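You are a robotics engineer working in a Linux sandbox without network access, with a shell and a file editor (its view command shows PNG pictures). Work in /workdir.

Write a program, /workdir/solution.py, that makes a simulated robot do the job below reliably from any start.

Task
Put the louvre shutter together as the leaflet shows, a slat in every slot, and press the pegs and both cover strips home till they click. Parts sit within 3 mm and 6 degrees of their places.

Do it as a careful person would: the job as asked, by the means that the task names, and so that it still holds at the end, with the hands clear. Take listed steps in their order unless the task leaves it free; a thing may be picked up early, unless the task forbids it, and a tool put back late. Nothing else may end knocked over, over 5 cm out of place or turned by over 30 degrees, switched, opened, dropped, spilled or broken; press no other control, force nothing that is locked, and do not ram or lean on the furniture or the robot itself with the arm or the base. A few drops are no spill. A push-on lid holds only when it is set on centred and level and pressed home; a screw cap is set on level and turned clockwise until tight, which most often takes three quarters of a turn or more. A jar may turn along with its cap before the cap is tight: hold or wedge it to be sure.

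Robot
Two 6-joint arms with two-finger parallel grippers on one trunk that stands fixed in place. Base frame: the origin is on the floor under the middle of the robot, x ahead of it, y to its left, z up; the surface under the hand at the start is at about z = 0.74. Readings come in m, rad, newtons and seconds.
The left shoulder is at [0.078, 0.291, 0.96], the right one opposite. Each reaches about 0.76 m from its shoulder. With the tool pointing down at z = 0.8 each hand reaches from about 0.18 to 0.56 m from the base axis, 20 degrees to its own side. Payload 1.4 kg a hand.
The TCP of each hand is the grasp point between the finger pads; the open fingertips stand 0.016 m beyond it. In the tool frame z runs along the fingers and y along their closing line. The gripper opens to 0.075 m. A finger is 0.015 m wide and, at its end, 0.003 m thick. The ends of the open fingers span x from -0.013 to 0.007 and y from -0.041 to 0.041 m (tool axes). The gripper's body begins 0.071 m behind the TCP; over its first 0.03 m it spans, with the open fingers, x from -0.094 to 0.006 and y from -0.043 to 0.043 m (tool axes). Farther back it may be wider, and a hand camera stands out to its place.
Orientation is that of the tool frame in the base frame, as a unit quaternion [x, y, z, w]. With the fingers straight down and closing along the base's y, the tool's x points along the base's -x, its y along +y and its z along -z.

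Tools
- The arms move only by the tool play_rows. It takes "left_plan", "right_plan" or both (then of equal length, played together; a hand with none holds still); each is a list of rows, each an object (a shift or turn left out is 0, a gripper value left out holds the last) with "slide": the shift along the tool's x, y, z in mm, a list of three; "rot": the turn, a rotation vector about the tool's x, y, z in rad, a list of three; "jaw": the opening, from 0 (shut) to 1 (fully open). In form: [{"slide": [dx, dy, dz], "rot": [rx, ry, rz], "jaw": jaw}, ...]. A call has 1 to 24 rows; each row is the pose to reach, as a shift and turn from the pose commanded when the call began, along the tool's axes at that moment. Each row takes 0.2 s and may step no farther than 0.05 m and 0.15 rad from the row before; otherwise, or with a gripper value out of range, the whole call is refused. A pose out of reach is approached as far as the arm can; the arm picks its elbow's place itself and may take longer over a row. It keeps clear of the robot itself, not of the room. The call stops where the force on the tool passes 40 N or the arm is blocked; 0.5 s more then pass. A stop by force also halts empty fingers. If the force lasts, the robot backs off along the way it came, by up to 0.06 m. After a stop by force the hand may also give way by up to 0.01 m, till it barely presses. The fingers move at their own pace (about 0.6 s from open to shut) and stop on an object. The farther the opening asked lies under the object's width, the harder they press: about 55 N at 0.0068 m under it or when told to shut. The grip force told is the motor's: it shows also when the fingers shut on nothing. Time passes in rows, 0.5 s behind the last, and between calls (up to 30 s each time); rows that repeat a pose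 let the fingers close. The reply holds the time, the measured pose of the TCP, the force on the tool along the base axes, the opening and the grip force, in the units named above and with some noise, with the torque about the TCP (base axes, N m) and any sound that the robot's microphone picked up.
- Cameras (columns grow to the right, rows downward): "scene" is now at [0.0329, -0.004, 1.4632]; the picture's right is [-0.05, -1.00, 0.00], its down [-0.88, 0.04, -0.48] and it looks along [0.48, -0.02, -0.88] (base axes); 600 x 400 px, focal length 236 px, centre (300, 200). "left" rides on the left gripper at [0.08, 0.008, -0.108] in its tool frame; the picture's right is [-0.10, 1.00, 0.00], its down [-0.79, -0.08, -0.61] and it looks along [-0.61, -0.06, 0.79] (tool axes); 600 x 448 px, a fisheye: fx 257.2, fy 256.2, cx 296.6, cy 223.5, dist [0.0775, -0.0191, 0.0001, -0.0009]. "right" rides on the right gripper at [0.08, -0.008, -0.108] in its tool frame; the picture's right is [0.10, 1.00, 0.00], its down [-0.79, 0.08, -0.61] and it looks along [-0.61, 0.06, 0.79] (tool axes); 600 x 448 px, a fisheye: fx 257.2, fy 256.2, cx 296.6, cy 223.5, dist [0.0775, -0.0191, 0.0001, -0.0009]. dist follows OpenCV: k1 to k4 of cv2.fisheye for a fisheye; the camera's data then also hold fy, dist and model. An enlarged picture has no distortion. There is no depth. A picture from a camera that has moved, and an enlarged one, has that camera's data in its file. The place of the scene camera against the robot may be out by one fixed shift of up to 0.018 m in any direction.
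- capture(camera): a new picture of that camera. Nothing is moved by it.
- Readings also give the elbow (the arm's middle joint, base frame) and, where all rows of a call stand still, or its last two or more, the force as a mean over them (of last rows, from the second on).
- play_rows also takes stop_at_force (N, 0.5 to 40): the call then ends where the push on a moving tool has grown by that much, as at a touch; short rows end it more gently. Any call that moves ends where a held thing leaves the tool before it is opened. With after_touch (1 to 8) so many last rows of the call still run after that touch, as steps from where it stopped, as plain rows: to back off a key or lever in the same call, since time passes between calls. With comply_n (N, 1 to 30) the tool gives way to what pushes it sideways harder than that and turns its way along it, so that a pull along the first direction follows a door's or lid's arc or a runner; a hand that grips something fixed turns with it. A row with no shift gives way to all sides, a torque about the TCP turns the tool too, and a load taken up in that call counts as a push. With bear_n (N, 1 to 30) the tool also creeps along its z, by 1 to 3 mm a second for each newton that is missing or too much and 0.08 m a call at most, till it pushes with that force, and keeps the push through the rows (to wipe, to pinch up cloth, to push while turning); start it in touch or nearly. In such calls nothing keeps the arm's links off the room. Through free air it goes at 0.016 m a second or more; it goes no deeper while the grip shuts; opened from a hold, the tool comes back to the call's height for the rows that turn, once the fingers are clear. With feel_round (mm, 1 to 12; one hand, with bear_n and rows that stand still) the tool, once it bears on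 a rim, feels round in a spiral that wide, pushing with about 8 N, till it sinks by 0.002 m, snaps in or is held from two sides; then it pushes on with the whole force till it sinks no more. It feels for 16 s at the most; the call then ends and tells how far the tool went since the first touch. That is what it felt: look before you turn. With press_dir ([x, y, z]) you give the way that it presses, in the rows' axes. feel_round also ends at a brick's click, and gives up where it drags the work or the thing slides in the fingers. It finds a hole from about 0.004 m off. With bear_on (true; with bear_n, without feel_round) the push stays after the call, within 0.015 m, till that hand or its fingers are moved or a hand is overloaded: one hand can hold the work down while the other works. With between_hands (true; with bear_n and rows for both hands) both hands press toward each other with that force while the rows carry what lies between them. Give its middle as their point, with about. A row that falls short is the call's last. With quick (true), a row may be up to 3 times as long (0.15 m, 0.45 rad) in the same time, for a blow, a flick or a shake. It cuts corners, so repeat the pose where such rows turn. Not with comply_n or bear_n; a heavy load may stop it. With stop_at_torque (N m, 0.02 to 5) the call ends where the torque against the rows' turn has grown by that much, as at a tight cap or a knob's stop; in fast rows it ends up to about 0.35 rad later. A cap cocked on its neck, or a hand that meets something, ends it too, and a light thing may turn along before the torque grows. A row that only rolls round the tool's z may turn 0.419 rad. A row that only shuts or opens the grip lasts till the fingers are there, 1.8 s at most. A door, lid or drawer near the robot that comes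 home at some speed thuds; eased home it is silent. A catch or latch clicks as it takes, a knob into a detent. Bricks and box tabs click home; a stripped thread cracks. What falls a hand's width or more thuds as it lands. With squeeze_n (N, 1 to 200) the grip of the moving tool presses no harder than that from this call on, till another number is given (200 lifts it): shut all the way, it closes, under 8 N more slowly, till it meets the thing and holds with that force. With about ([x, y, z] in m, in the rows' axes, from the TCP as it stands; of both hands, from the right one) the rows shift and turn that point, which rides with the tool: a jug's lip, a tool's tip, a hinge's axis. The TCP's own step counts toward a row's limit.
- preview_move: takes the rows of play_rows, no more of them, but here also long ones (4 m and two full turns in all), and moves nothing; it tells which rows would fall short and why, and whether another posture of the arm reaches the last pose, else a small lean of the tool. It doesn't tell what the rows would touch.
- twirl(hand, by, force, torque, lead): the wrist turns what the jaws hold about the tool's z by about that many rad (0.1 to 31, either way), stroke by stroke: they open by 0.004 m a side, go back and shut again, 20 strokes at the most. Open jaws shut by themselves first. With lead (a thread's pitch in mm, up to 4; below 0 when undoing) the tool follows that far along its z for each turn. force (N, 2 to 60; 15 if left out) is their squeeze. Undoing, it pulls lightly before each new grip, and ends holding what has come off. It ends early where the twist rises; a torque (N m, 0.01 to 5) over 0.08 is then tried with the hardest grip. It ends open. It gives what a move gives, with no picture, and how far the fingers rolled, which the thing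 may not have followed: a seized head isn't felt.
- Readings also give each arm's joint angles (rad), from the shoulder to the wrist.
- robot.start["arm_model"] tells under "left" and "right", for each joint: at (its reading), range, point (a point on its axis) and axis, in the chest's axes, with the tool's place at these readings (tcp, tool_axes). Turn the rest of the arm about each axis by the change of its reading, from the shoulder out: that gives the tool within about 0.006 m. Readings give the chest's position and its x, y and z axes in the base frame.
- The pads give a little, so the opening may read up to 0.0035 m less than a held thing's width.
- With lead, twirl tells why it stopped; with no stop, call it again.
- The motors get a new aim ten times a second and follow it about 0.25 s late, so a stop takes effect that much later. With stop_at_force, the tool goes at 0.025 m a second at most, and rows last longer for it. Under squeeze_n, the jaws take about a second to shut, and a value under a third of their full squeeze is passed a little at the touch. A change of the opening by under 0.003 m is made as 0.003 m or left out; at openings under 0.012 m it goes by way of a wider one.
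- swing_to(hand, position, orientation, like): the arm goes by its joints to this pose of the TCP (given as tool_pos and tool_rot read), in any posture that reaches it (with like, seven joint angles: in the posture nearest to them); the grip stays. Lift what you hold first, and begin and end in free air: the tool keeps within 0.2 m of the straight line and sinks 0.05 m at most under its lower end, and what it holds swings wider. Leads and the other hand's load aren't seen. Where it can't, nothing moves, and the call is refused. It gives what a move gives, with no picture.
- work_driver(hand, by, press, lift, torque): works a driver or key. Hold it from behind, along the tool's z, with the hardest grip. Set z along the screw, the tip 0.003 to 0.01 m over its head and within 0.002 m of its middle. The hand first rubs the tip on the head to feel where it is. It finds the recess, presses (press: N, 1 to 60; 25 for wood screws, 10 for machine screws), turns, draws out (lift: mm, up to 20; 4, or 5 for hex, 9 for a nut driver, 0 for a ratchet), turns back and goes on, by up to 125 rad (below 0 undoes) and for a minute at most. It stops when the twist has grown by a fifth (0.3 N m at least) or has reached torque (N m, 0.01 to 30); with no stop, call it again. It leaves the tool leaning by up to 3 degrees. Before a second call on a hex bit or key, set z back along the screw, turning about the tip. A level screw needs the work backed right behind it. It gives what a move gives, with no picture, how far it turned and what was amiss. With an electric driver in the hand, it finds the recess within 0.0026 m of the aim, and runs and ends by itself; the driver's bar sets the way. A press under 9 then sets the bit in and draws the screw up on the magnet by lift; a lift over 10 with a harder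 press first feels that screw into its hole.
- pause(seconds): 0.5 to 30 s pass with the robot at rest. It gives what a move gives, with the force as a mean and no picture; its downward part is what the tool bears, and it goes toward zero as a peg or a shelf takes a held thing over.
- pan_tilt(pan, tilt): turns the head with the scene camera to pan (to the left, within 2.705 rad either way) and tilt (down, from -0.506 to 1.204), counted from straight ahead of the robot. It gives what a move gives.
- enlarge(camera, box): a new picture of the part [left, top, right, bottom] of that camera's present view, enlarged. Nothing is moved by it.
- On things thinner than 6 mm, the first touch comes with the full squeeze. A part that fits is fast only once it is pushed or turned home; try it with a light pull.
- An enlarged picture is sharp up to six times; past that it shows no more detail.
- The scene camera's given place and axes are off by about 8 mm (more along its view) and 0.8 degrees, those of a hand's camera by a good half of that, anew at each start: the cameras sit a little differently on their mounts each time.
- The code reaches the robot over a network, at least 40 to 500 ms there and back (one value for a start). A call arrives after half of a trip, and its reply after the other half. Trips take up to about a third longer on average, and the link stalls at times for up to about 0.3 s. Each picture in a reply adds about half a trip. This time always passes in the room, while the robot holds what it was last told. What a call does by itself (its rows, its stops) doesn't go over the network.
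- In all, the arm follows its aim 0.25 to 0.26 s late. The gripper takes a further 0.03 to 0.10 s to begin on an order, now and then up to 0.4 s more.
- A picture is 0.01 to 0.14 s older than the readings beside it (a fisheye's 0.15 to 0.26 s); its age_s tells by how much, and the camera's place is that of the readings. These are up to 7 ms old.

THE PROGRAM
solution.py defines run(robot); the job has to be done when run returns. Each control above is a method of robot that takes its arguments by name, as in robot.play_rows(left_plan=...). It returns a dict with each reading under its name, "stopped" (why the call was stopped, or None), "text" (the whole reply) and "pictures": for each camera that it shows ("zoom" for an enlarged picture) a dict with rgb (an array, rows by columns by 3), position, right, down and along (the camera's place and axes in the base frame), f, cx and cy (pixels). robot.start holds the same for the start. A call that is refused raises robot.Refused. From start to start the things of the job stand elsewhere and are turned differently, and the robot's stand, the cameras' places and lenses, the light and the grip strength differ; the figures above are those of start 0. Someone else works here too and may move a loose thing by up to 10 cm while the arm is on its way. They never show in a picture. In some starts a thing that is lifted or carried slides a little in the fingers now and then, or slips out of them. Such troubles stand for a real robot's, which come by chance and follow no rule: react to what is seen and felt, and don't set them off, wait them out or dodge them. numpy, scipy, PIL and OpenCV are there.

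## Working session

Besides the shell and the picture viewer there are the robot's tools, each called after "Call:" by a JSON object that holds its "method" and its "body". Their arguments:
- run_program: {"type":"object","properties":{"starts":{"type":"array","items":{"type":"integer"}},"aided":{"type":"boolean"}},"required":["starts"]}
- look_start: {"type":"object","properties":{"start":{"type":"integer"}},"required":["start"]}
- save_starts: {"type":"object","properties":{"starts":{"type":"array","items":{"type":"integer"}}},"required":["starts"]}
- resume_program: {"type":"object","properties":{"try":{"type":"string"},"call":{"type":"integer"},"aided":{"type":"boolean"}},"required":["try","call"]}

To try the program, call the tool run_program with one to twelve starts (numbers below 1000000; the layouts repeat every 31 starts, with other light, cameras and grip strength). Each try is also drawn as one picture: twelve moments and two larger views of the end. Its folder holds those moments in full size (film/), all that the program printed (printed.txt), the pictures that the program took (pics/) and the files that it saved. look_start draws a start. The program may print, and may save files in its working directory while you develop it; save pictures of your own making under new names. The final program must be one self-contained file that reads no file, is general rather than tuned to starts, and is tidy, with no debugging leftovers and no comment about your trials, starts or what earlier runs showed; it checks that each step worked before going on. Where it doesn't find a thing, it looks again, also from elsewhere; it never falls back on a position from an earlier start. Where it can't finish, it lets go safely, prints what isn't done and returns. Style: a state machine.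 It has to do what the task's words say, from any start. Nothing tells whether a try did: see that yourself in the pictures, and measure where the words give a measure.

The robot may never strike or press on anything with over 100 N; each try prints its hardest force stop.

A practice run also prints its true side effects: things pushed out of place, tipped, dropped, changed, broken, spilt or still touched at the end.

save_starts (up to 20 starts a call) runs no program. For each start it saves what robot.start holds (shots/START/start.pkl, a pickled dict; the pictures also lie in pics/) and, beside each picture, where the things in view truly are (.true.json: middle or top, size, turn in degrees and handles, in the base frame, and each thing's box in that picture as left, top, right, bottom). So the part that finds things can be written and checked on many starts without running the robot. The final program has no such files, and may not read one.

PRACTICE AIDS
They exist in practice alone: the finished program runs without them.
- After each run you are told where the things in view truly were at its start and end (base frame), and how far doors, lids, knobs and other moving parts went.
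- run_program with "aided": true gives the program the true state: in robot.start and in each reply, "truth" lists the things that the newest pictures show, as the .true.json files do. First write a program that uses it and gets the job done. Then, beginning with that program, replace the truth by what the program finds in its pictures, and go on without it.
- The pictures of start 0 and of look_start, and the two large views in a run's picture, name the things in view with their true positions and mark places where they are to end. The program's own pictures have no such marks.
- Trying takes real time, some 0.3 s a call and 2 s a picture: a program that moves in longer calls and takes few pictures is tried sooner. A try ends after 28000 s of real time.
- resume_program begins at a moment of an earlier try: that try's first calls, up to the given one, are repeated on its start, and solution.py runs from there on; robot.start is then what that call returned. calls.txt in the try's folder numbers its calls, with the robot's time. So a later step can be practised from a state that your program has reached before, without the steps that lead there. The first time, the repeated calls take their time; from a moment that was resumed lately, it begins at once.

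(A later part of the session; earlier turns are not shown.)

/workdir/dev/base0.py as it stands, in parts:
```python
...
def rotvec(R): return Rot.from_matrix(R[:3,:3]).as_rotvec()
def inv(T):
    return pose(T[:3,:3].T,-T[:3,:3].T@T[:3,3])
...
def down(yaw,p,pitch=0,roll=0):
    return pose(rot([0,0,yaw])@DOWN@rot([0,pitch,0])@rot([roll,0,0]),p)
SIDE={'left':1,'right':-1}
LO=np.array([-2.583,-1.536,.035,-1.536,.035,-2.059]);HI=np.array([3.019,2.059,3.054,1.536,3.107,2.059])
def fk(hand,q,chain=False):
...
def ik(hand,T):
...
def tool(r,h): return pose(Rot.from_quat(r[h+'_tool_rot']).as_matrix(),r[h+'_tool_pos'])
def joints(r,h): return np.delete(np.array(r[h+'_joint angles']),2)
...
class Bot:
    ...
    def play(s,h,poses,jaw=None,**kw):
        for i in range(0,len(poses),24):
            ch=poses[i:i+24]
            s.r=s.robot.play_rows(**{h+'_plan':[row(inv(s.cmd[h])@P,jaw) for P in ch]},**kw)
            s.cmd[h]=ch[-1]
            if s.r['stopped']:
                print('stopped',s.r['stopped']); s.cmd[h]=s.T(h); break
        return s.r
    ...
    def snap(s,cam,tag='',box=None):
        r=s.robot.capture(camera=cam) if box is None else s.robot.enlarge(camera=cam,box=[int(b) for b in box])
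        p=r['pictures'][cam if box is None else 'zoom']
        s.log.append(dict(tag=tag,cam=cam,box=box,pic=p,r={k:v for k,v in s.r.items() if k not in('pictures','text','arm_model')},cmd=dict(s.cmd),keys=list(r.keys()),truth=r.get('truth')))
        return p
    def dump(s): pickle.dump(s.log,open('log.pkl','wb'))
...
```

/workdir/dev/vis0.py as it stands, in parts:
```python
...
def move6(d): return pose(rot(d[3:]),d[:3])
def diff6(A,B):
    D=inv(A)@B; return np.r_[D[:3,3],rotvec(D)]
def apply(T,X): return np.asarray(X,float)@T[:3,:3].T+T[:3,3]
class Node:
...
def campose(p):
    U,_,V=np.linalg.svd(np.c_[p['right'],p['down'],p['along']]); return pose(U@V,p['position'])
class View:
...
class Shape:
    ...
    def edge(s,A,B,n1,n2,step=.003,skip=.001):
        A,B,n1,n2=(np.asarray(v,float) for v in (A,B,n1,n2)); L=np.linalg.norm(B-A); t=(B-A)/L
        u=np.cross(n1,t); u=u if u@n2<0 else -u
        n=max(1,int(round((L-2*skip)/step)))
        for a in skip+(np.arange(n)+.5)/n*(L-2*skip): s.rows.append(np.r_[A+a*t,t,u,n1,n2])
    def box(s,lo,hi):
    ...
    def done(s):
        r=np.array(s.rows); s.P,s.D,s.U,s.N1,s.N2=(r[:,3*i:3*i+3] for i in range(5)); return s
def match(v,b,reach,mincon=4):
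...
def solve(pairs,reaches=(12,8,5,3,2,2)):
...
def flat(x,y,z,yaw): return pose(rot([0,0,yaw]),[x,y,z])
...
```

View /tmp/a.png

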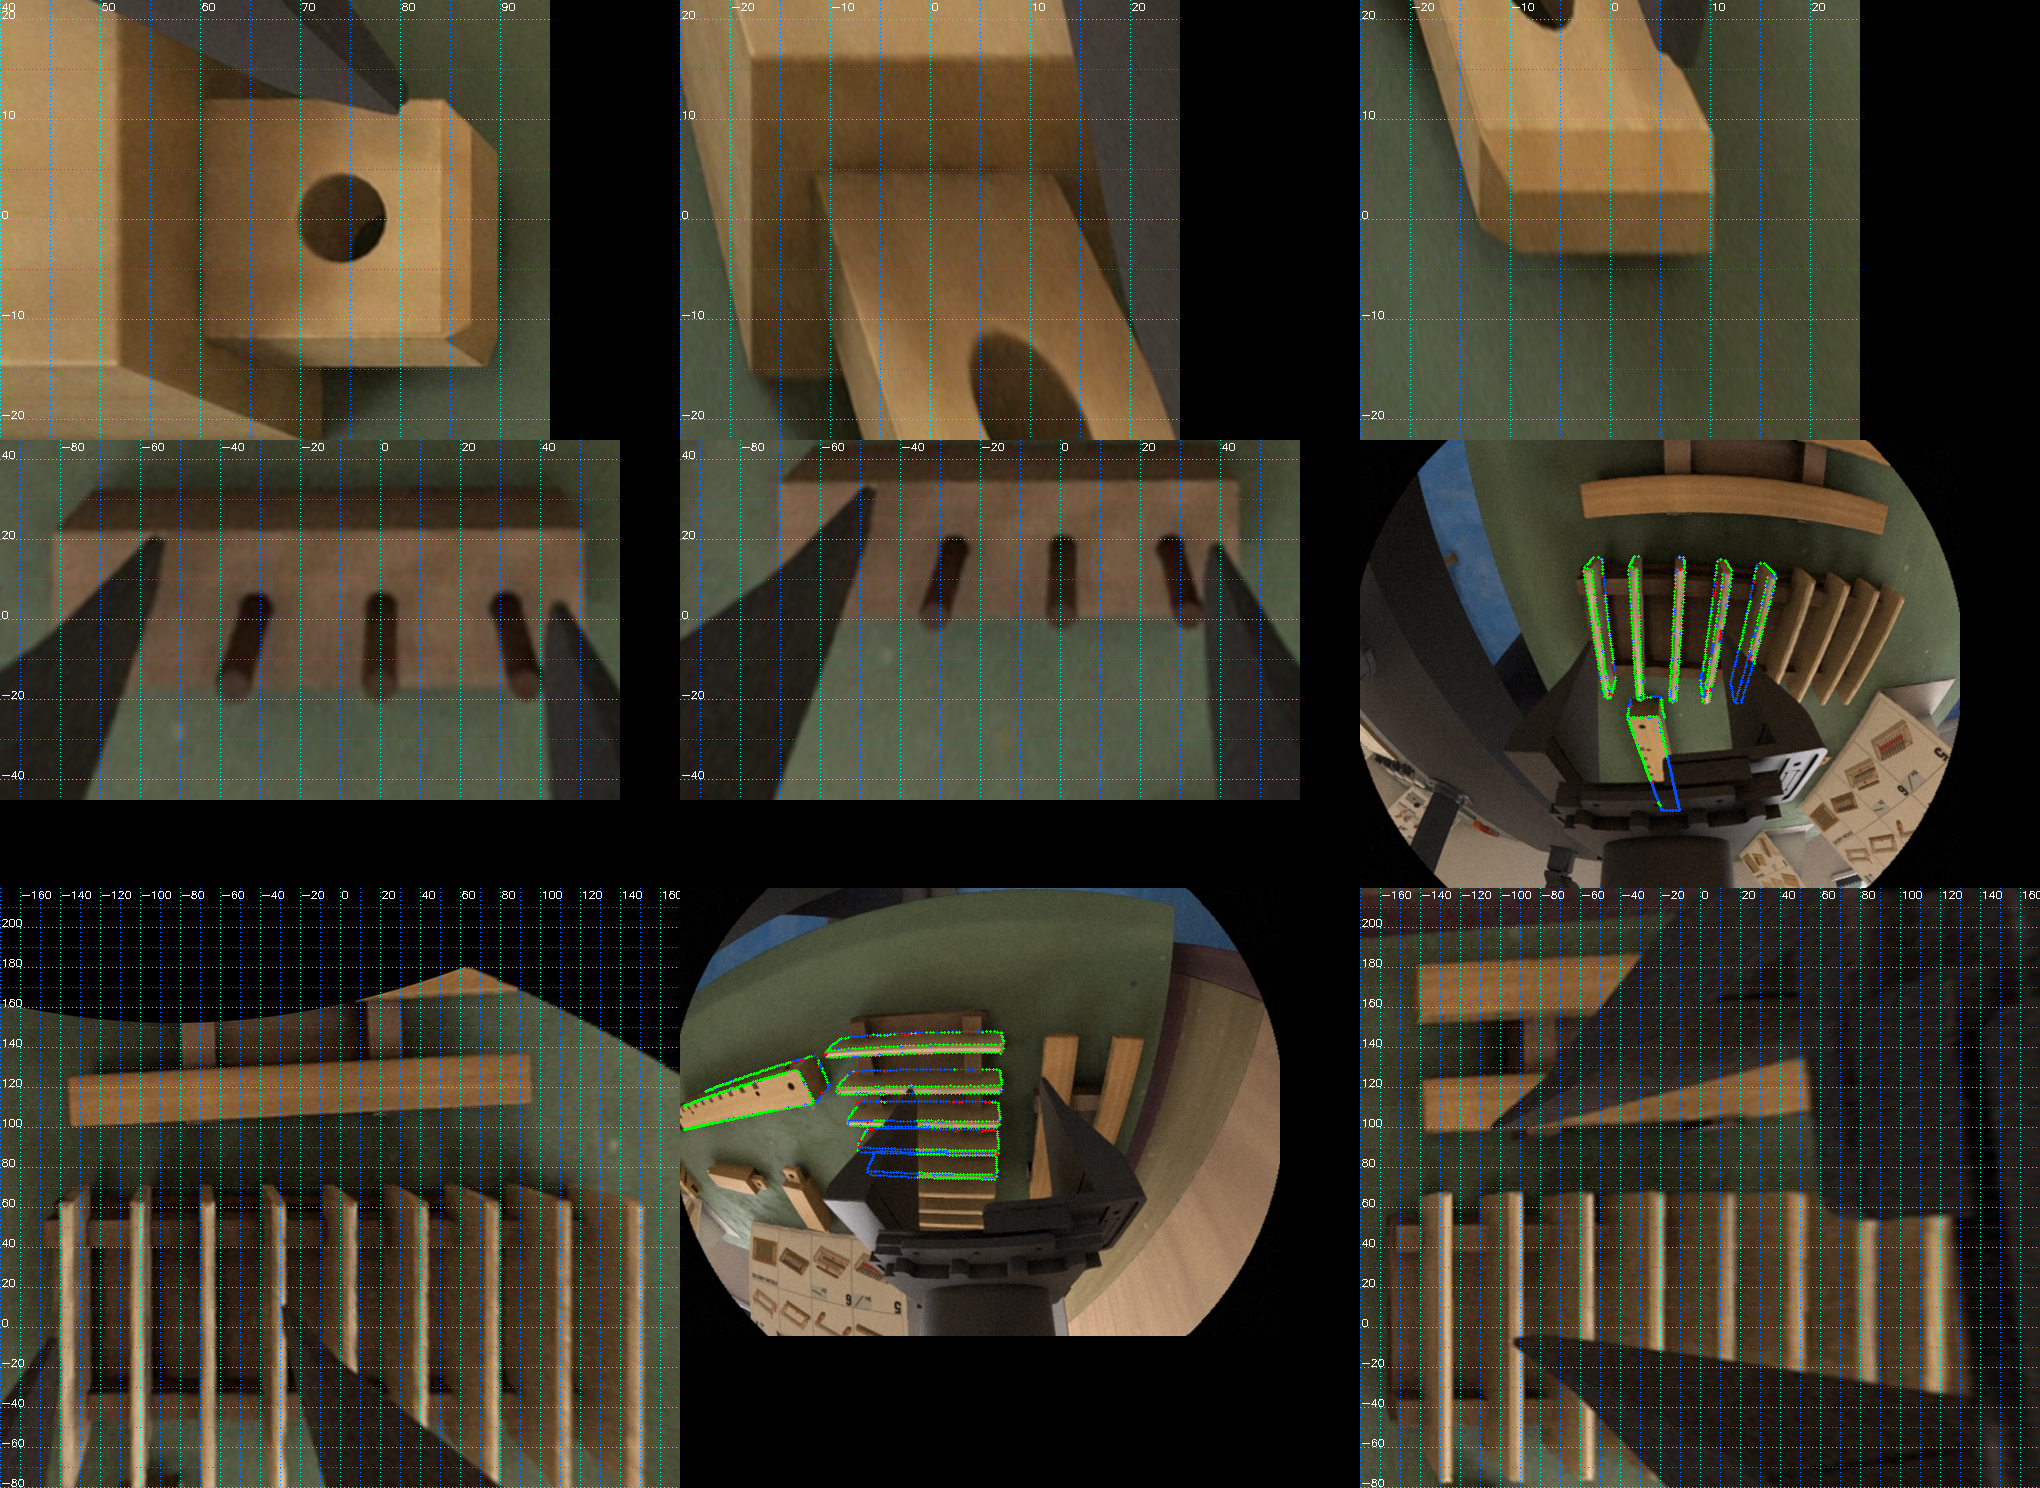

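```bash
cd /workdir; cat >> dev/base0.py <<'EOF'
def jgo(b,h,T,hold=2,jaw=None):
    qa=ik(h,b.cmd[h]); qb=ik(h,T); n=2
    while True:
        P=[fk(h,qa+(qb-qa)*(i/n)) for i in range(n+1)]
        if all(np.linalg.norm(A[:3,3]-B[:3,3])<.04 and np.linalg.norm(rotvec(inv(A)@B))<.14 for A,B in zip(P,P[1:])): break
        n+=1
    return b.play(h,P[1:]+[T]*hold,jaw)
EOF
cat > dev/e2.py <<'EOF'
def run(robot):
    b=Bot(robot); rng=np.random.default_rng(1)
    park={'left':down(0,[.27,.30,.98]),'right':down(0,[.27,-.36,.98])}
    for h in SIDE: jgo(b,h,park[h])
    p=b.snap('scene','scene')
    b.snap('scene','zs',[180,150,460,290])
    for h in SIDE:
        s=SIDE[h]
        for j in (1,.5,.1,0,1):
            b.play(h,[b.cmd[h]]*4,j); b.snap(h,'jaw'); b.snap(h,'jawz',[240,160,380,265])
        n=0
        while n<26:
            p=[rng.uniform(.28,.48),s*rng.uniform(-.12,.2 if s>0 else .3),rng.uniform(.84,.92)]
            T=down(rng.uniform(-2.5,2.5),p,rng.uniform(-.5,.5),rng.uniform(-.6,.6))
            q=ik(h,T)
            if q is None or np.any(q<LO+.08) or np.any(q>HI-.08) or q[2]<.5: continue
            cam=T@[.08,0,-.108,1]; a=T[:3,:3]@[-.2,0,.98]
            look=cam[:3]+a*(.76-cam[2])/a[2]
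            if np.hypot(look[0]-.38,look[1]+.05)>.14: continue
            qa=ik(h,b.cmd[h])
            if min(fk(h,qa+(q-qa)*t)[2,3] for t in np.linspace(0,1,9))<.835: continue
            if max(fk(h,qa+(q-qa)*t)[0,3] for t in np.linspace(0,1,9))>.5: continue
            jgo(b,h,T,hold=3); b.snap(h,'cal'); n+=1
        T=down(0,[.36,-.02,.86]); jgo(b,h,down(0,[.36,-.02,.92])); jgo(b,h,T)
        for ax in (0,1,2):
            for d in (1,2,3,4,6,4,3,2,1,0,-1,-2,-4,-6,0):
                P=T.copy(); P[ax,3]+=d*.001; b.play(h,[P,P])
                print(h,ax,d,np.round((b.T(h)[:3,3]-T[:3,3])*1000,1),np.round((joints(b.r,h)-ik(h,P))*1000),b.r[h+'_force'])
                if d in (6,-6,0,3): b.snap(h,'step')
        jgo(b,h,down(0,[.36,-.02,.95])); jgo(b,h,park[h])
    b.dump()
EOF
cat dev/base0.py dev/e2.py > solution.py
```

```text
(no output)
```

Call:
{"method": "run_program", "body": {"starts": [0], "aided": true}}

```text
start 0: the program crashed; ended at 157 s after 136 calls; force stops 0; side effects: none; picture: runs/006_start0/film.png
truly, at the start (base frame, m): slotted stile middle [0.308, -0.033, 0.756], turned -86.0 degrees; slotted stile middle [0.387, -0.454, 0.756], turned 1.0 degrees; tenoned rail middle [0.458, -0.167, 0.756], turned -4.0 degrees; tenoned rail middle [0.508, -0.011, 0.756], turned 78.0 degrees; louvre slat middle [0.274, 0.231, 0.768], turned -5.0 degrees; louvre slat middle [0.307, 0.228, 0.768], turned -5.0 degrees; louvre slat middle [0.34, 0.225, 0.768], turned -5.0 degrees; louvre slat middle [0.373, 0.223, 0.768], turned -5.0 degrees; louvre slat middle [0.406, 0.22, 0.768], turned -5.0 degrees; louvre slat middle [0.439, 0.217, 0.768], turned -5.0 degrees; louvre slat middle [0.472, 0.214, 0.768], turned -5.0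 degrees; louvre slat middle [0.505, 0.211, 0.768], turned -5.0 degrees; louvre slat middle [0.537, 0.209, 0.768], turned -5.0 degrees; walnut peg middle [0.33, -0.258, 0.765], turned 100.0 degrees; walnut peg middle [0.335, -0.29, 0.765], turned 100.0 degrees; walnut peg middle [0.341, -0.321, 0.765], turned 100.0 degrees
truly, at the end (base frame, m): slotted stile middle [0.308, -0.033, 0.756], turned -86.0 degrees; slotted stile middle [0.387, -0.454, 0.756], turned 1.0 degrees; tenoned rail middle [0.458, -0.167, 0.756], turned -4.0 degrees; tenoned rail middle [0.508, -0.011, 0.756], turned 78.0 degrees; louvre slat middle [0.274, 0.231, 0.768], turned -5.0 degrees; louvre slat middle [0.307, 0.228, 0.768], turned -5.0 degrees; louvre slat middle [0.34, 0.225, 0.768], turned -5.0 degrees; louvre slat middle [0.373, 0.223, 0.768], turned -5.0 degrees; louvre slat middle [0.406, 0.22, 0.768], turned -5.0 degrees; louvre slat middle [0.439, 0.217, 0.768], turned -5.0 degrees; louvre slat middle [0.472, 0.214, 0.768], turned -5.0 degrees; louvre slat middle [0.505, 0.211, 0.768], turned -5.0 degrees; louvre slat middle [0.537, 0.209, 0.768], turned -5.0 degrees; walnut peg middle [0.33, -0.258, 0.765], turned 100.0 degrees; walnut peg middle [0.335, -0.29, 0.765], turned 100.0 degrees; walnut peg middle [0.341, -0.321, 0.765], turned 100.0 degrees
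7, 0.0, 0.6]
left 1 4 [-0.9  2.7 -1.9] [  4.  13. -13.  10.   0.   4.] [1.1, -0.4, -0.2]
left 1 6 [-1.6  5.6 -2.7] [ 4. 10. -6.  6.  0.  2.] [1.0, -1.3, -0.7]
left 1 4 [-2.2  5.2 -2.5] [2. 4. 6. 3. 0. 1.] [-0.3, 0.5, -1.2]
left 1 3 [-0.4  3.4 -0.4] [ 0.  0.  1.  2.  0. -1.] [0.1, -0.1, -1.5]
left 1 2 [-0.6  3.1 -0.3] [-1. -3.  7. -2.  0. -2.] [-0.4, 0.8, -0.3]
left 1 1 [0.5 1.7 1.6] [-3. -4.  3. -0.  0. -4.] [-1.0, 1.8, 0.4]
left 1 0 [1.2 0.5 1.1] [-2.  1. -5.  2.  0. -5.] [-1.2, 0.8, -0.3]
left 1 -1 [1.1 0.2 1.5] [-4. -2.  1. -1.  0. -7.] [0.5, 1.8, 0.1]
left 1 -2 [ 1.3 -0.9  1.6] [-3. -5.  0.  1.  0. -7.] [-0.4, -0.2, -0.6]
left 1 -4 [ 1.1 -2.8  2. ] [-3. -5. -1.  2.  0. -6.] [-1.2, 2.0, -0.3]
left 1 -6 [ 1.6 -4.7  1.5] [-5. -3. -2.  1.  0. -9.] [-1.0, 1.6, 0.1]
left 1 0 [-1.1  0.4 -3.7] [ 1. 15. -9.  8.  0. -0.] [0.7, -1.2, -0.9]
left 2 1 [-1.1  0.3 -2.4] [ 1. 12. -6.  6.  0. -0.] [0.5, -0.3, -0.4]
left 2 2 [-1.3  0.3 -1.9] [ 1. 13. -4.  4.  0. -0.] [0.4, -0.4, 0.3]
left 2 3 [-1.4  0.4 -1.7] [ 1. 11. -1.  3.  0. -0.] [0.6, -0.6, 0.0]
left 2 4 [0.1 0.  1.2] [-0. 11. -8.  4.  0. -0.] [1.5, -1.6, -1.0]
left 2 6 [-0.6  0.2  2.5] [ 1. 12. -7.  6.  0. -0.] [0.4, 0.5, -1.2]
left 2 4 [-0.1 -0.2  2.2] [ -0.  11. -12.   7.   0.  -0.] [0.8, -2.1, 0.7]
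left 2 3 [-0.1  0.1  1.3] [ -0.  11. -12.  11.   0.  -0.] [0.1, 0.0, 0.4]
left 2 2 [ 0.  -0.2  0.9] [ -0.  10. -13.  11.   0.  -0.] [0.6, -0.3, 0.4]
left 2 1 [-1.  -0.2  0.1] [  1.  10. -11.  11.   0.  -0.] [-2.6, 2.0, 0.4]
left 2 0 [-0.2 -0.1 -0.9] [  1.   8. -12.   9.   0.  -0.] [0.4, -0.3, 1.2]
left 2 -1 [ 0.1 -0.3 -1. ] [ -0.   8. -13.  12.   0.  -0.] [0.5, 0.0, 0.8]
left 2 -2 [ 0.4 -0.6 -1. ] [ -0.   7. -16.  13.   0.  -0.] [-0.3, -0.5, 0.4]
left 2 -4 [ 0.4 -1.  -2.3] [  1.   7. -18.  15.   0.  -0.] [0.5, 0.5, -0.3]
left 2 -6 [ 0.1 -0.2 -4.9] [  1.   5. -13.  13.   0.  -0.] [-0.3, -0.3, 0.2]
left 2 0 [-0.5  0.4 -2.6] [-0.  8. -3.  2.  0. -0.] [-0.3, -0.4, -0.6]
Traceback (most recent call last):
  File "solution.py", line 119, in run
    jgo(b,h,down(0,[.36,-.02,.95])); jgo(b,h,park[h])
    ~~~^^^^^^^^^^^^^^^^^^^^^^^^^^^^
  File "solution.py", line 86, in jgo
    P=[fk(h,qa+(qb-qa)*(i/n)) for i in range(n+1)]
                ~~^~~
TypeError: unsupported operand type(s) for -: 'NoneType' and 'float'
```

```bash
cd /workdir; head -22 runs/006_start0/printed.txt; python3 - <<'EOF'
s=open('dev/e2.py').read()
s=s.replace("jgo(b,h,down(0,[.36,-.02,.95])); jgo(b,h,park[h])","jgo(b,h,down(0,[.33,s*.1,.93])); jgo(b,h,park[h]); b.dump()")
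s=s.replace("T=down(0,[.36,-.02,.86]); jgo(b,h,down(0,[.36,-.02,.92])); jgo(b,h,T)","T=down(0,[.36,s*.02,.86]); jgo(b,h,down(0,[.36,s*.02,.92])); jgo(b,h,T)")
s=s.replace("""        for ax in (0,1,2):
            for d in (1,2,3,4,6,4,3,2,1,0,-1,-2,-4,-6,0):
                P=T.copy(); P[ax,3]+=d*.001; b.play(h,[P,P])
                print(h,ax,d,np.round((b.T(h)[:3,3]-T[:3,3])*1000,1),np.round((joints(b.r,h)-ik(h,P))*1000),b.r[h+'_force'])
                if d in (6,-6,0,3): b.snap(h,'step')
""","""        for i in range(8):
            b.r=robot.pause(seconds=.5)
            print(h,'rest',np.round((b.T(h)[:3,3]-T[:3,3])*1000,1),np.round((joints(b.r,h)-ik(h,T))*1000),b.r[h+'_force'])
            if i in (0,1,2,7): b.snap(h,'rest')
        for ax in (1,2):
            for d in (3,6,3,0,-3,-6,0):
                P=T.copy(); P[ax,3]+=d*.001; b.play(h,[P,P])
                print(h,ax,d,np.round((b.T(h)[:3,3]-T[:3,3])*1000,1),np.round((joints(b.r,h)-ik(h,P))*1000),b.r[h+'_force'])
                b.snap(h,'step')
""")
open('dev/e2.py','w').write(s)
EOF
cat dev/base0.py dev/e2.py > solution.py
```

```text
left 0 1 [1.6 0.6 0.6] [-1.  3. -5.  6.  0. -4.] [0.0, -1.7, -0.2]
left 0 2 [1.9 0.3 1.6] [ 1. -1. -4.  5.  0. -2.] [-1.0, 1.5, -0.2]
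left 0 3 [3.4 0.3 2. ] [-1. -3. -1.  4.  0. -3.] [-1.2, 0.9, -1.2]
left 0 4 [ 4.  -0.1  1.5] [ 0. -4.  1.  1.  0. -2.] [-0.8, 0.8, -0.2]
left 0 6 [ 6.3 -0.6  2.3] [ 1. -2. -4.  3.  0. -1.] [-1.4, 0.6, -0.3]
left 0 4 [ 5.1 -0.6  0.4] [  0.   5. -11.   6.   0.  -4.] [0.6, -0.2, 0.3]
left 0 3 [ 4.1  0.5 -0.6] [ -1.   9. -13.   9.   0.  -5.] [0.4, -0.7, -0.4]
left 0 2 [ 2.7  0.6 -1.1] [ -1.  13. -17.  10.   0.  -4.] [1.2, -0.9, 0.1]
left 0 1 [ 1.4  1.1 -2.7] [ -3.  15. -12.  10.   0.  -6.] [1.0, -1.2, 0.4]
left 0 0 [ 0.6  1.3 -2.8] [-2. 11. -9.  8.  0. -5.] [1.2, -1.0, 0.5]
left 0 -1 [-0.3  1.1 -2.5] [ -2.  13. -14.  11.   0.  -6.] [1.1, -0.6, 0.1]
left 0 -2 [-1.9  0.6 -2.8] [ -0.  14. -11.   8.   0.  -3.] [0.3, 0.2, 0.0]
left 0 -4 [-3.5  0.3 -2.4] [ -1.  14. -14.   9.   0.  -5.] [2.0, -2.9, 0.0]
left 0 -6 [-5.2  0.  -1.8] [ -1.  16. -21.  12.   0.  -4.] [1.4, -1.9, 0.0]
left 0 0 [-0.5 -1.6  2.2] [ 3. -5. -2.  1.  0.  3.] [-1.2, 1.0, 0.0]
left 1 1 [ 0.  -1.4  1.6] [  4.   5. -15.   7.   0.   2.] [-0.9, 0.4, 0.7]
left 1 2 [-1.4  0.8 -1.3] [ 4.  8. -8.  7.  0.  4.] [0.5, 0.3, -0.4]
left 1 3 [-1.1  1.3 -1.2] [  4.  11. -14.   9.   0.   4.] [0.7, 0.0, 0.6]
left 1 4 [-0.9  2.7 -1.9] [  4.  13. -13.  10.   0.   4.] [1.1, -0.4, -0.2]
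left 1 6 [-1.6  5.6 -2.7] [ 4. 10. -6.  6.  0.  2.] [1.0, -1.3, -0.7]
left 1 4 [-2.2  5.2 -2.5] [2. 4. 6. 3. 0. 1.] [-0.3, 0.5, -1.2]
left 1 3 [-0.4  3.4 -0.4] [ 0.  0.  1.  2.  0. -1.] [0.1, -0.1, -1.5]
```

Call:
{"method": "run_program", "body": {"starts": [0], "aided": true}}

```text
start 0: the program ran to its end; ended at 290 s after 229 calls; force stops 0; side effects: none; picture: runs/007_start0/film.png
truly, at the start (base frame, m): slotted stile middle [0.308, -0.033, 0.756], turned -86.0 degrees; slotted stile middle [0.387, -0.454, 0.756], turned 1.0 degrees; tenoned rail middle [0.458, -0.167, 0.756], turned -4.0 degrees; tenoned rail middle [0.508, -0.011, 0.756], turned 78.0 degrees; louvre slat middle [0.274, 0.231, 0.768], turned -5.0 degrees; louvre slat middle [0.307, 0.228, 0.768], turned -5.0 degrees; louvre slat middle [0.34, 0.225, 0.768], turned -5.0 degrees; louvre slat middle [0.373, 0.223, 0.768], turned -5.0 degrees; louvre slat middle [0.406, 0.22, 0.768], turned -5.0 degrees; louvre slat middle [0.439, 0.217, 0.768], turned -5.0 degrees; louvre slat middle [0.472, 0.214, 0.768], turned -5.0 degrees; louvre slat middle [0.505, 0.211, 0.768], turned -5.0 degrees; louvre slat middle [0.537, 0.209, 0.768], turned -5.0 degrees; walnut peg middle [0.33, -0.258, 0.765], turned 100.0 degrees; walnut peg middle [0.335, -0.29, 0.765], turned 100.0 degrees; walnut peg middle [0.341, -0.321, 0.765], turned 100.0 degrees
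truly, at the end (base frame, m): slotted stile middle [0.308, -0.033, 0.756], turned -86.0 degrees; slotted stile middle [0.387, -0.454, 0.756], turned 1.0 degrees; tenoned rail middle [0.458, -0.167, 0.756], turned -4.0 degrees; tenoned rail middle [0.508, -0.011, 0.756], turned 78.0 degrees; louvre slat middle [0.274, 0.231, 0.768], turned -5.0 degrees; louvre slat middle [0.307, 0.228, 0.768], turned -5.0 degrees; louvre slat middle [0.34, 0.225, 0.768], turned -5.0 degrees; louvre slat middle [0.373, 0.223, 0.768], turned -5.0 degrees; louvre slat middle [0.406, 0.22, 0.768], turned -5.0 degrees; louvre slat middle [0.439, 0.217, 0.768], turned -5.0 degrees; louvre slat middle [0.472, 0.214, 0.768], turned -5.0 degrees; louvre slat middle [0.505, 0.211, 0.768], turned -5.0 degrees; louvre slat middle [0.537, 0.209, 0.768], turned -5.0 degrees; walnut peg middle [0.33, -0.258, 0.765], turned 100.0 degrees; walnut peg middle [0.335, -0.29, 0.765], turned 100.0 degrees; walnut peg middle [0.341, -0.321, 0.765], turned 100.0 degrees
1.  3. -1.] [0.4, -1.2, 0.1]
left 1 6 [-0.2  5.9 -1.9] [ 1.  9. -6.  4.  3.  1.] [0.2, 0.1, -0.8]
left 1 3 [-0.8  5.6 -1.8] [-3.  1.  8. -1.  3. -4.] [0.0, -0.1, -1.0]
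left 1 0 [1.9 1.5 1.5] [-4. -7.  4. -5.  3. -6.] [-0.9, 0.7, -0.4]
left 1 -3 [ 1.5 -1.6  0.5] [-4. -5.  7. -8.  3. -6.] [-1.9, 0.8, 0.0]
left 1 -6 [ 1.2 -3.9  1.2] [ -5. -11.  13.  -8.   3.  -6.] [-1.4, 0.8, -0.2]
left 1 0 [-0.2  0.3 -2. ] [ 1.  5.  0. -0.  3. -1.] [0.7, 0.0, -1.1]
left 2 3 [-0.4  0.4 -0.2] [ 1.  8.  3. -3.  3. -1.] [-0.3, 0.6, -1.1]
left 2 6 [-0.8  0.2  1.9] [ 1.  9.  3. -4.  3. -1.] [-1.0, 0.7, -1.1]
left 2 3 [ 0.  -0.6  1.3] [ 3.  6. -2.  1.  3. -1.] [0.0, -1.3, 0.0]
left 2 0 [-0.7  0.1 -1.3] [ 1.  3. -2. -0.  3. -1.] [0.8, 0.0, 1.2]
left 2 -3 [-0.2 -0.5 -2.9] [ 3.  2. -3.  1.  3.  1.] [-0.2, 0.6, 0.2]
left 2 -6 [ 0.  -0.3 -5. ] [ 3. -1. -3.  3.  3.  1.] [-1.1, 0.8, 0.2]
left 2 0 [ 0.  -0.5 -1.7] [ 3.  3.  0. -3.  3. -1.] [0.3, 0.9, 0.1]
right rest [ 2.3 -0.4  4.2] [ -2.  -4. -12.   9.   3.  -4.] [-0.3, 0.2, 0.3]
right rest [ 2.3 -0.4  4.2] [ -2.  -4. -12.   9.   3.  -4.] [0.9, 0.2, 0.4]
right rest [ 2.3 -0.5  4.1] [ -2.  -4. -12.   9.   3.  -4.] [-0.3, 0.6, 0.5]
right rest [ 2.2 -0.9  3.6] [-2. -4. -9.  7.  3. -4.] [0.1, 0.1, -0.2]
right rest [ 2.2 -1.   3.5] [-2. -4. -9.  7.  3. -4.] [0.7, -0.1, 0.6]
right rest [ 2.2 -1.   3.5] [-2. -4. -9.  7.  3. -4.] [0.4, -0.3, 0.7]
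right rest [ 2.1 -1.   3.5] [-2. -4. -9.  7.  3. -4.] [-0.3, 0.3, 0.5]
right rest [ 2.1 -1.1  3.4] [-2. -4. -9.  7.  3. -4.] [0.6, 0.3, 1.0]
right 1 3 [0.6 0.  1.6] [-4. -7.  4.  3.  3. -7.] [-1.1, -1.7, -1.5]
right 1 6 [2.  2.5 0.9] [-8. -6.  8. -3.  3. -8.] [-0.7, -1.2, -0.6]
right 1 3 [1.4 2.3 0.3] [-2. -0. -3. -1.  3. -2.] [2.7, 1.6, 0.6]
right 1 0 [-0.1 -1.2 -3.2] [-1.  8. -2. -0.  3. -1.] [0.7, 1.4, -0.4]
right 1 -3 [-0.7 -3.2 -2. ] [ 1.  6. -2.  3.  3.  1.] [0.1, 0.7, 0.3]
right 1 -6 [ 0.1 -5.9 -2.1] [ 1. 10. -8.  6.  3.  1.] [1.1, 0.9, -0.1]
right 1 0 [ 0.6 -2.2  0.2] [-4. -4.  5. -3.  3. -2.] [-1.1, -0.8, -0.4]
right 2 3 [ 1.1 -1.7  2.1] [-4. -3.  8. -6.  3. -4.] [-0.4, -0.8, 0.3]
right 2 6 [ 0.7 -2.5  4.2] [-4. -0.  6. -3.  3. -4.] [-1.3, -0.5, -0.2]
right 2 3 [ 1.3 -1.8  4. ] [-4. -3. -1.  2.  3. -4.] [0.8, 0.2, 0.1]
right 2 0 [ 1.9 -1.4  2.6] [-4. -4. -3.  4.  3. -4.] [0.4, 0.5, 1.0]
right 2 -3 [ 2.3 -1.3  0.2] [-4. -5. -3.  3.  3. -4.] [0.7, 1.0, -0.6]
right 2 -6 [ 1.7 -1.7 -2.5] [-4. -8. -2.  3.  3. -4.] [0.4, 0.3, 0.0]
right 2 0 [ 1.3 -2.2 -0.6] [-6. -2.  4. -3.  3. -4.] [-0.2, 0.8, -0.8]
```

```bash
cd /workdir; cat >> dev/vis0.py <<'EOF'
X_,Y_,Z_=np.eye(3)
def poly(s,pts,n1,step=.003):
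    pts=np.asarray(pts,float)
    for A,B in zip(pts,np.roll(pts,-1,0)):
        o=np.cross(B-A,n1); s.edge(A,B,n1,o/np.linalg.norm(o),step)
def hole(s,c,r,n=12):
    for a in np.arange(n)*2*np.pi/n:
        u=np.array([np.cos(a),np.sin(a),0]); s.rows.append(np.r_[np.asarray(c)+r*u,np.cross(Z_,u),u,Z_,-u])
SLOTS=-.08757+.025*np.arange(9)
def stile(sg):
    s=Shape().box([-.155,-.018,-.016],[.155,.018,.016])
    s.rows=[r for r in s.rows if not(r[11]>.5 and r[1]<-.0179 and np.min(abs(r[0]-SLOTS))<.0054)]
    for x in SLOTS:
        s.edge([x-.0044,-.01,.016],[x+.0044,-.01,.016],Z_,-Y_)
        for d in (-1,1): s.edge([x+d*.0044,-.018,.016],[x+d*.0044,-.01,.016],Z_,-d*X_,.002)
    for d in (-1,1): hole(s,[d*.137,-.004,.016],.0042); hole(s,[d*.085,-.005,.016],.00325,10)
    if sg<0: s.rows=[r*np.tile([1,-1,1],5) for r in s.rows]
    return s.done()
def rail():
    s=Shape().box([-.018,-.06,-.016],[.018,.06,.016])
    for d in (-1,1):
        hole(s,[0,d*.074,.005],.0043)
        for e in (-1,1): s.edge([e*.012,d*.064,.005],[e*.012,d*.084,.005],Z_,e*X_)
    return s.done()
EOF
cat > dev/c1.py <<'EOF'
exec(open('dev/base0.py').read());exec(open('dev/vis0.py').read())
import sys
L=pickle.load(open('runs/007_start0/log.pkl','rb'))
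LS=Shape().box([-.003,-.067,-.016],[.003,.067,.0145]).done()
fl=[.0005,.0005,0,0,0,.01]
th=[Node(flat(.308,-.033,.756,np.radians(-86)),fl,shape=stile(1)),Node(flat(.387,-.454,.756,np.radians(1)),fl,shape=stile(-1)),
    Node(flat(.458,-.167,.756,np.radians(-4)),fl,shape=rail()),Node(flat(.508,-.011,.756,np.radians(78)),fl,shape=rail())]
def score(v,bs):
    tot=0
    for b in bs:
        m=match(v,b,1.5)
        if m: tot+=np.minimum(m['con']/15,1).sum()
    return tot
out=[];last={};ims=[]
rng=np.random.default_rng(0)
for i,l in enumerate(L):
    if l['tag'] not in('cal','rest','step'): continue
    best=None
    for b in th: b.sigma=None
    for k in range(8 if l['tag']=='cal' else 1):
        c=Node(campose(l['pic']),[.01]*3+[.05]*3); v=View(l['pic'],c)
        if l['cam'] in last and k!=1: c.T=c.T@move6(last[l['cam']])
        if k>1: c.T=c.T@move6(np.r_[0,0,0,rng.normal(0,.03,3)])
        try: M=solve([(v,b) for b in th],(14,10,8,6,4,3,2))
        except Exception as e: continue
        s=score(v,th)
        if best is None or s>best[0]: best=(s,c,v,M)
    s,c,v,M=best; last[l['cam']]=diff6(c.prior,c.T); out.append((i,s,c,v))
# joint refinement
for b in th: b.sigma=np.maximum(fl,1e-6)
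good=[o for o in out if o[1]>300 and L[o[0]]['tag']=='cal'][::2]
solve([(o[3],b) for o in good for b in th],(2,2))
for b in th: print(diff6(b.prior,b.T)); b.sigma=None
res=[]
for i,s,c,v in out:
    solve([(v,b) for b in th],(2,2))
    l=L[i]; h=l['cam']
    res.append(dict(h=h,tag=l['tag'],s=s,T=c.T,T0=c.prior,tool=tool(l['r'],h),q=joints(l['r'],h),qc=ik(h,l['cmd'][h]),cov=c.cov))
    Tt=tool(l['r'],h); Tn=c.T@inv(c.prior)@Tt
    print(i,h,l['tag'],int(s),np.round((Tn[:3,3]-Tt[:3,3])*1e3,1),np.round(rotvec(Tn@inv(Tt))*1e3),np.round(joints(l['r'],h),2)) if l['tag']!='cal' or i%3==0 else 0
pickle.dump(res,open('/tmp/cal0.pkl','wb'))
EOF
time python3 dev/c1.py
```

```text
[-0.      0.0003  0.      0.     -0.     -0.0067]
[ 0.0001 -0.0003 -0.     -0.     -0.     -0.0017]
[-0.0002  0.0004 -0.     -0.     -0.      0.0057]
[-0.0003  0.0004 -0.     -0.     -0.     -0.0037]
12 left cal 1037 [-1.  13.  -0.6] [35. 57.  1.] [0.64 0.79 1.03 1.12 1.34 0.71]
15 left cal 251 [-1.4  9.7  0.2] [35. 55. -2.] [0.75 0.98 0.94 1.31 2.08 0.78]
18 left cal 525 [ 3.  10.6  1.8] [49. 49.  7.] [0.9  0.79 1.25 1.34 1.84 1.46]
21 left cal 552 [  6.9  -8.  -15.6] [ 69.  58. -26.] [ 0.94  0.47  1.73  0.34  1.34 -1.13]
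24 left cal 671 [-2.  11.3 -3.1] [45. 58. -5.] [0.76 0.3  1.92 0.7  1.65 1.4 ]
27 left cal 590 [ 5.4 17.8 -5.6] [52. 54. -9.] [ 1.04  0.54  1.52  0.84  2.07 -0.7 ]
30 left cal 620 [ 4.5 -8.8 -9.9] [74. 43. 11.] [0.89 0.39 1.92 0.38 1.46 1.04]
33 left cal 507 [  0.2 -13.6  -4.7] [ 51.  59. -14.] [ 0.74  0.9   0.86  1.18  1.59 -0.65]
36 left cal 875 [ 1.6 10.   3.7] [17. 57.  5.] [0.45 0.56 1.85 0.64 0.92 0.63]
38 left rest 532 [-1.3  7.8  1.5] [34. 50.  1.] [0.68 0.73 1.29 1.11 1.57 0.68]
39 left rest 767 [-1.2 11.2  2.3] [33. 54. -0.] [0.68 0.73 1.29 1.11 1.57 0.68]
40 left rest 783 [-1.3 11.1  2.3] [33. 53. -0.] [0.68 0.73 1.29 1.11 1.57 0.68]
41 left rest 783 [-1.1 11.2  2.3] [33. 54.  0.] [0.68 0.73 1.29 1.11 1.57 0.68]
42 left step 761 [-1.1 10.8  2.3] [32. 54.  0.] [0.68 0.73 1.31 1.1  1.57 0.68]
43 left step 771 [-1.2 10.8  2. ] [32. 55. -0.] [0.67 0.73 1.32 1.1  1.57 0.67]
44 left step 762 [-0.6 11.3  2.1] [31. 54.  1.] [0.68 0.73 1.32 1.1  1.57 0.67]
45 left step 782 [ 0.5 12.4  2.4] [32. 52.  4.] [0.68 0.73 1.3  1.1  1.57 0.68]
46 left step 773 [ 0.3 12.2  2.3] [32. 53.  3.] [0.68 0.74 1.29 1.11 1.57 0.68]
47 left step 767 [ 0.3 12.3  2.3] [32. 52.  4.] [0.69 0.74 1.28 1.11 1.57 0.69]
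48 left step 752 [-1.3 10.9  2.1] [33. 54. -0.] [0.68 0.74 1.3  1.11 1.57 0.68]
49 left step 762 [-0.7 10.9  2.2] [32. 53.  0.] [0.68 0.74 1.29 1.12 1.57 0.68]
50 left step 768 [-0.4 10.9  2. ] [32. 53.  1.] [0.68 0.74 1.28 1.13 1.57 0.68]
51 left step 773 [-0.5 11.4  2.2] [33. 54.  1.] [0.69 0.74 1.28 1.12 1.57 0.68]
52 left step 747 [-0.7 11.4  2. ] [33. 54.  1.] [0.68 0.74 1.29 1.11 1.57 0.68]
53 left step 763 [-0.8 11.6  2.3] [33. 54.  1.] [0.69 0.74 1.3  1.1  1.57 0.68]
54 left step 753 [-0.7 11.5  2.2] [32. 54.  1.] [0.69 0.74 1.31 1.09 1.57 0.68]
55 left step 759 [-0.3 11.3  2.1] [32. 53.  1.] [0.69 0.74 1.3  1.11 1.57 0.68]
66 right cal 643 [ 0.8  4.  -1.6] [ 11. -16.   4.] [-0.06  0.59  1.45  1.42  1.25  1.52]
69 right cal 744 [-1.2  1.5 -3.8] [-3.  1.  7.] [0.57 0.41 1.71 0.87 1.32 1.52]
72 right cal 642 [ 0.3 -2.3 -6.7] [ 2. -7.  8.] [ 1.    0.69  1.48  1.1   1.85 -1.27]
75 right cal 674 [ 0.3  4.7 -0.5] [ 14. -15.   8.] [0.06 0.58 1.82 0.98 1.02 1.76]
78 right cal 772 [-2.9  0.3 -3.8] [-4. -8.  5.] [0.4  0.11 2.12 0.62 1.38 0.08]
81 right cal 676 [-3.1  2.6 -2.9] [ 1. -9. 10.] [0.29 0.73 1.31 1.13 1.21 0.48]
84 right cal 632 [-1.4  5.4  1.4] [ 7. -9. 13.] [-0.22  0.07  2.47  0.29  1.02  1.26]
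87 right cal 387 [-1.1 -2.4 -7.5] [-15.  -6.   6.] [ 0.83  0.7   1.34  0.79  1.58 -0.17]
90 right cal 357 [ 0.4 -2.3 -9.3] [-4. -9.  4.] [ 1.08  0.88  0.93  1.4   1.72 -0.55]
92 right rest 743 [-3.1  0.7 -5.6] [-8. -2.  9.] [0.68 0.73 1.28 1.12 1.57 0.68]
93 right rest 754 [-3.1  0.6 -5.7] [-8. -1.  9.] [0.68 0.73 1.28 1.12 1.57 0.68]
94 right rest 742 [-3.1  0.7 -5.6] [-8. -2.  9.] [0.68 0.73 1.28 1.12 1.57 0.68]
95 right rest 749 [-3.1  0.6 -5.9] [-8. -1.  9.] [0.68 0.73 1.29 1.12 1.57 0.68]
96 right step 741 [-2.4 -0.4 -5.7] [-8. -2.  6.] [0.68 0.74 1.28 1.12 1.57 0.68]
97 right step 741 [-1.6 -1.  -5.8] [-8. -2.  4.] [0.69 0.75 1.27 1.12 1.57 0.69]
98 right step 735 [-1.4 -0.1 -5. ] [-7. -3.  5.] [0.69 0.74 1.28 1.12 1.57 0.69]
99 right step 730 [-3.1  0.4 -6.1] [-8. -1.  8.] [0.68 0.74 1.29 1.11 1.57 0.68]
100 right step 750 [-3.2  0.8 -6. ] [-8. -1.  9.] [0.68 0.74 1.31 1.11 1.57 0.68]
101 right step 750 [-3.2  0.7 -5.8] [-8. -1.  9.] [0.67 0.73 1.31 1.1  1.57 0.67]
102 right step 750 [-1.7 -0.9 -5.7] [-7. -2.  4.] [0.68 0.73 1.3  1.11 1.57 0.68]
103 right step 750 [-1.4 -0.7 -5.7] [-7. -3.  4.] [0.68 0.73 1.3  1.11 1.57 0.68]
104 right step 768 [-1.7 -0.5 -5.9] [-7. -3.  5.] [0.68 0.73 1.29 1.13 1.57 0.68]
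105 right step 751 [-1.8 -0.6 -5.9] [-8. -1.  5.] [0.68 0.73 1.29 1.12 1.57 0.68]
106 right step 755 [-2.  -0.7 -5.8] [-8. -1.  5.] [0.68 0.73 1.29 1.11 1.57 0.68]
107 right step 739 [-2.1 -0.5 -5.5] [-8. -2.  5.] [0.68 0.74 1.3  1.1  1.57 0.68]
108 right step 733 [-2.1 -0.7 -5.7] [-8. -2.  5.] [0.68 0.74 1.31 1.09 1.57 0.68]
109 right step 751 [-2.  -0.4 -5.8] [-8. -2.  5.] [0.68 0.74 1.3  1.11 1.57 0.68]
real	1m21.712s
user	1m11.383s
sys	0m10.888s
```

```bash
cd /workdir; cat > dev/c2.py <<'EOF'
exec(open('dev/base0.py').read());exec(open('dev/vis0.py').read())
from scipy.optimize import least_squares
res=pickle.load(open('/tmp/cal0.pkl','rb'))
def grav(h,q):
    C=fk(h,q,True)
    ms=[(1,1.4,[0,0,.13]),(2,1.0,[.12,0,.05]),(3,.45,[0,0,-.04]),(4,.4,[0,0,-.01]),(6,.7,[-.04,0,-.1])]
    ax=[Z_*-SIDE[h],Y_,Y_,Y_,X_*SIDE[h],Z_*SIDE[h]]
    return np.array([sum(np.cross(apply(C[k],c)-C[j][:3,3],[0,0,-9.8*m])@(C[j][:3,:3]@ax[j]) for k,m,c in ms if k>=j) for j in range(6)])
for h in SIDE:
    D=[r for r in res if r['h']==h and r['tag']=='cal' and r['s']>350]
    for r in D: r['g']=grav(h,r['q']); r['q2']=ik(h,r['tool'])
    for name,use in (('offs+cam',range(12)),('+grav',range(18)),('+sign',range(24)),('+base',range(30)),('+scale',range(36))):
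        sig=np.r_[[.05]*6,[.005]*3,[.01]*3,[.005]*6,[.01]*6,[.005]*3,[.01]*3,[.02]*6]; use=list(use)
        def f(y,raw=False):
            x=np.zeros(36); x[use]=y; o=[]
            for r in D:
                q=r['q2']+x[:6]+x[12:18]*r['g']+x[18:24]*np.tanh(r['g']/.1)+x[30:36]*(r['q2']-[.5,.6,1.5,1,1.57,0])
                T=move6(x[24:30])@fk(h,q)@inv(r['tool'])@r['T0']@move6(x[6:12]); E=inv(r['T0'])@r['tool']
                o.append(diff6(T@E,r['T']@E))
            o=np.array(o)
            return o if raw else np.r_[(o/[.001,.001,.001,.004,.004,.004]).ravel(),y/sig[use]]
        s=least_squares(f,np.zeros(len(use)),loss='soft_l1')
        print(h,name,len(D),'rms',np.round(np.median(abs(f(s.x,True)),0)*1.48e3,1),'max',np.round(abs(f(s.x,True)).max(0)*1e3,1)); print(np.round(s.x.reshape(-1,6)*1e3,1))
EOF
python3 dev/c2.py
```

```text
left offs+cam 23 rms [3.4 7.7 3.8 6.  8.9 5.1] max [23.9 19.3 13.4 37.9 73.6 20.1]
[[-16.2  44.  -65.3  90.5 -15.5 -17. ]
 [  4.1  -0.4   0.5  -5.    3.1   1. ]]
left +grav 23 rms [3.4 7.7 4.1 3.2 3.3 3.6] max [24.3 19.3 13.4 37.4 69.3 20.9]
[[-16.4  47.1 -57.   94.2 -14.4 -17.4]
 [  4.4  -1.6   1.8  -5.4   1.7  -0.1]
 [ -0.   -0.5  -2.7  18.5   3.2  -0. ]]
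left +sign 23 rms [3.4 6.9 4.5 4.7 4.9 3.7] max [24.7 19.2 13.5 38.8 65.8 20.8]
[[-16.8  48.  -52.8  92.7 -14.8 -17.8]
 [  3.9  -1.6   1.7  -5.4   1.7   0.1]
 [ -0.   -0.8  -2.9   8.1   1.4  -0. ]
 [ -0.    1.4  -1.5   5.2   1.4  -2. ]]
left +base 23 rms [3.  5.3 4.2 3.9 4.7 4.2] max [21.1 18.9 13.2 42.6 68.5 18.8]
[[-18.3  21.  -17.6  63.5 -22.9 -14.7]
 [  4.7  -1.1   1.1  -5.5   1.6  -0.3]
 [ -0.   -0.5   0.    3.4   1.5  -0.1]
 [ -0.    0.8  -0.7   5.7   0.6  -2.5]
 [  8.2   6.    0.8  10.   -3.2  -3.7]]
left +scale 23 rms [2.8 4.9 3.5 4.5 4.5 2.6] max [21.3 18.5 11.8 41.5 64.9 16.7]
[[-19.4 -28.3 -25.3  78.1 -22.  -14.2]
 [  4.5  -2.4   2.   -5.7   1.3  -0.5]
 [  0.    4.9  -0.8   1.6   0.7  -0. ]
 [  0.   -1.   -0.9   6.1  -2.8  -1.7]
 [  9.9   4.   -0.9   7.7  -4.8  -4.2]
 [  2.8 -21.4  11.5   1.2 -10.6  -1.4]]
right offs+cam 26 rms [1.9 0.8 2.1 4.2 7.6 3.3] max [ 2.9  2.4  4.3 13.4 14.6 10.4]
[[ -0.6  -2.3  15.4 -18.9  -3.   -8.4]
 [  2.   -2.4  -0.    6.4  -3.3  -4.3]]
right +grav 26 rms [1.1 0.9 1.8 3.1 6.6 3.8] max [ 2.5  2.3  3.2  9.3 10.1  9.9]
[[ -0.2 -18.1  -9.4 -16.7  -2.8  -7.8]
 [  1.8  -2.8   1.    5.1  -3.9  -4.4]
 [  0.    1.5   5.1   9.  -11.   -0.2]]
right +sign 26 rms [1.1 0.9 1.7 2.7 6.  3.5] max [ 2.   2.3  3.2  9.1 11.   8.6]
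[[ -0.  -16.6  -7.  -17.2  -2.3  -7.7]
 [  1.9  -2.7   0.8   4.7  -3.5  -4.3]
 [ -0.    1.4   4.7   1.   -1.   -0.2]
 [  0.   -0.6  -0.3   3.1  -3.4  -7.6]]
right +base 26 rms [0.5 0.5 0.5 1.6 2.3 3.2] max [1.4 1.1 0.7 3.9 3.7 3.9]
[[ -9.4   4.9  10.9 -17.7 -14.5  -9.5]
 [  1.7  -3.5   2.    2.3  -4.9  -5.3]
 [  0.    0.7   1.    3.8   0.7  -0. ]
 [ -0.    0.2   0.4   3.4   2.4  -1.3]
 [ 17.5  -2.   -0.5  -2.6 -20.4   5.6]]
right +scale 26 rms [0.6 0.4 0.5 1.3 2.1 2.6] max [1.4 1.3 0.7 2.9 3.  4.3]
[[ -9.3   6.2   6.  -15.3 -14.6  -9.8]
 [  1.7  -2.9   1.5   2.1  -4.7  -5.2]
 [  0.    0.7   1.5   1.5   0.1  -0.1]
 [ -0.    0.2   0.2   2.4   1.7  -3. ]
 [ 17.3  -2.   -1.7  -2.5 -20.8   5.6]
 [ -3.8  -2.4  -3.2  -7.3  -2.5   0.6]]
```

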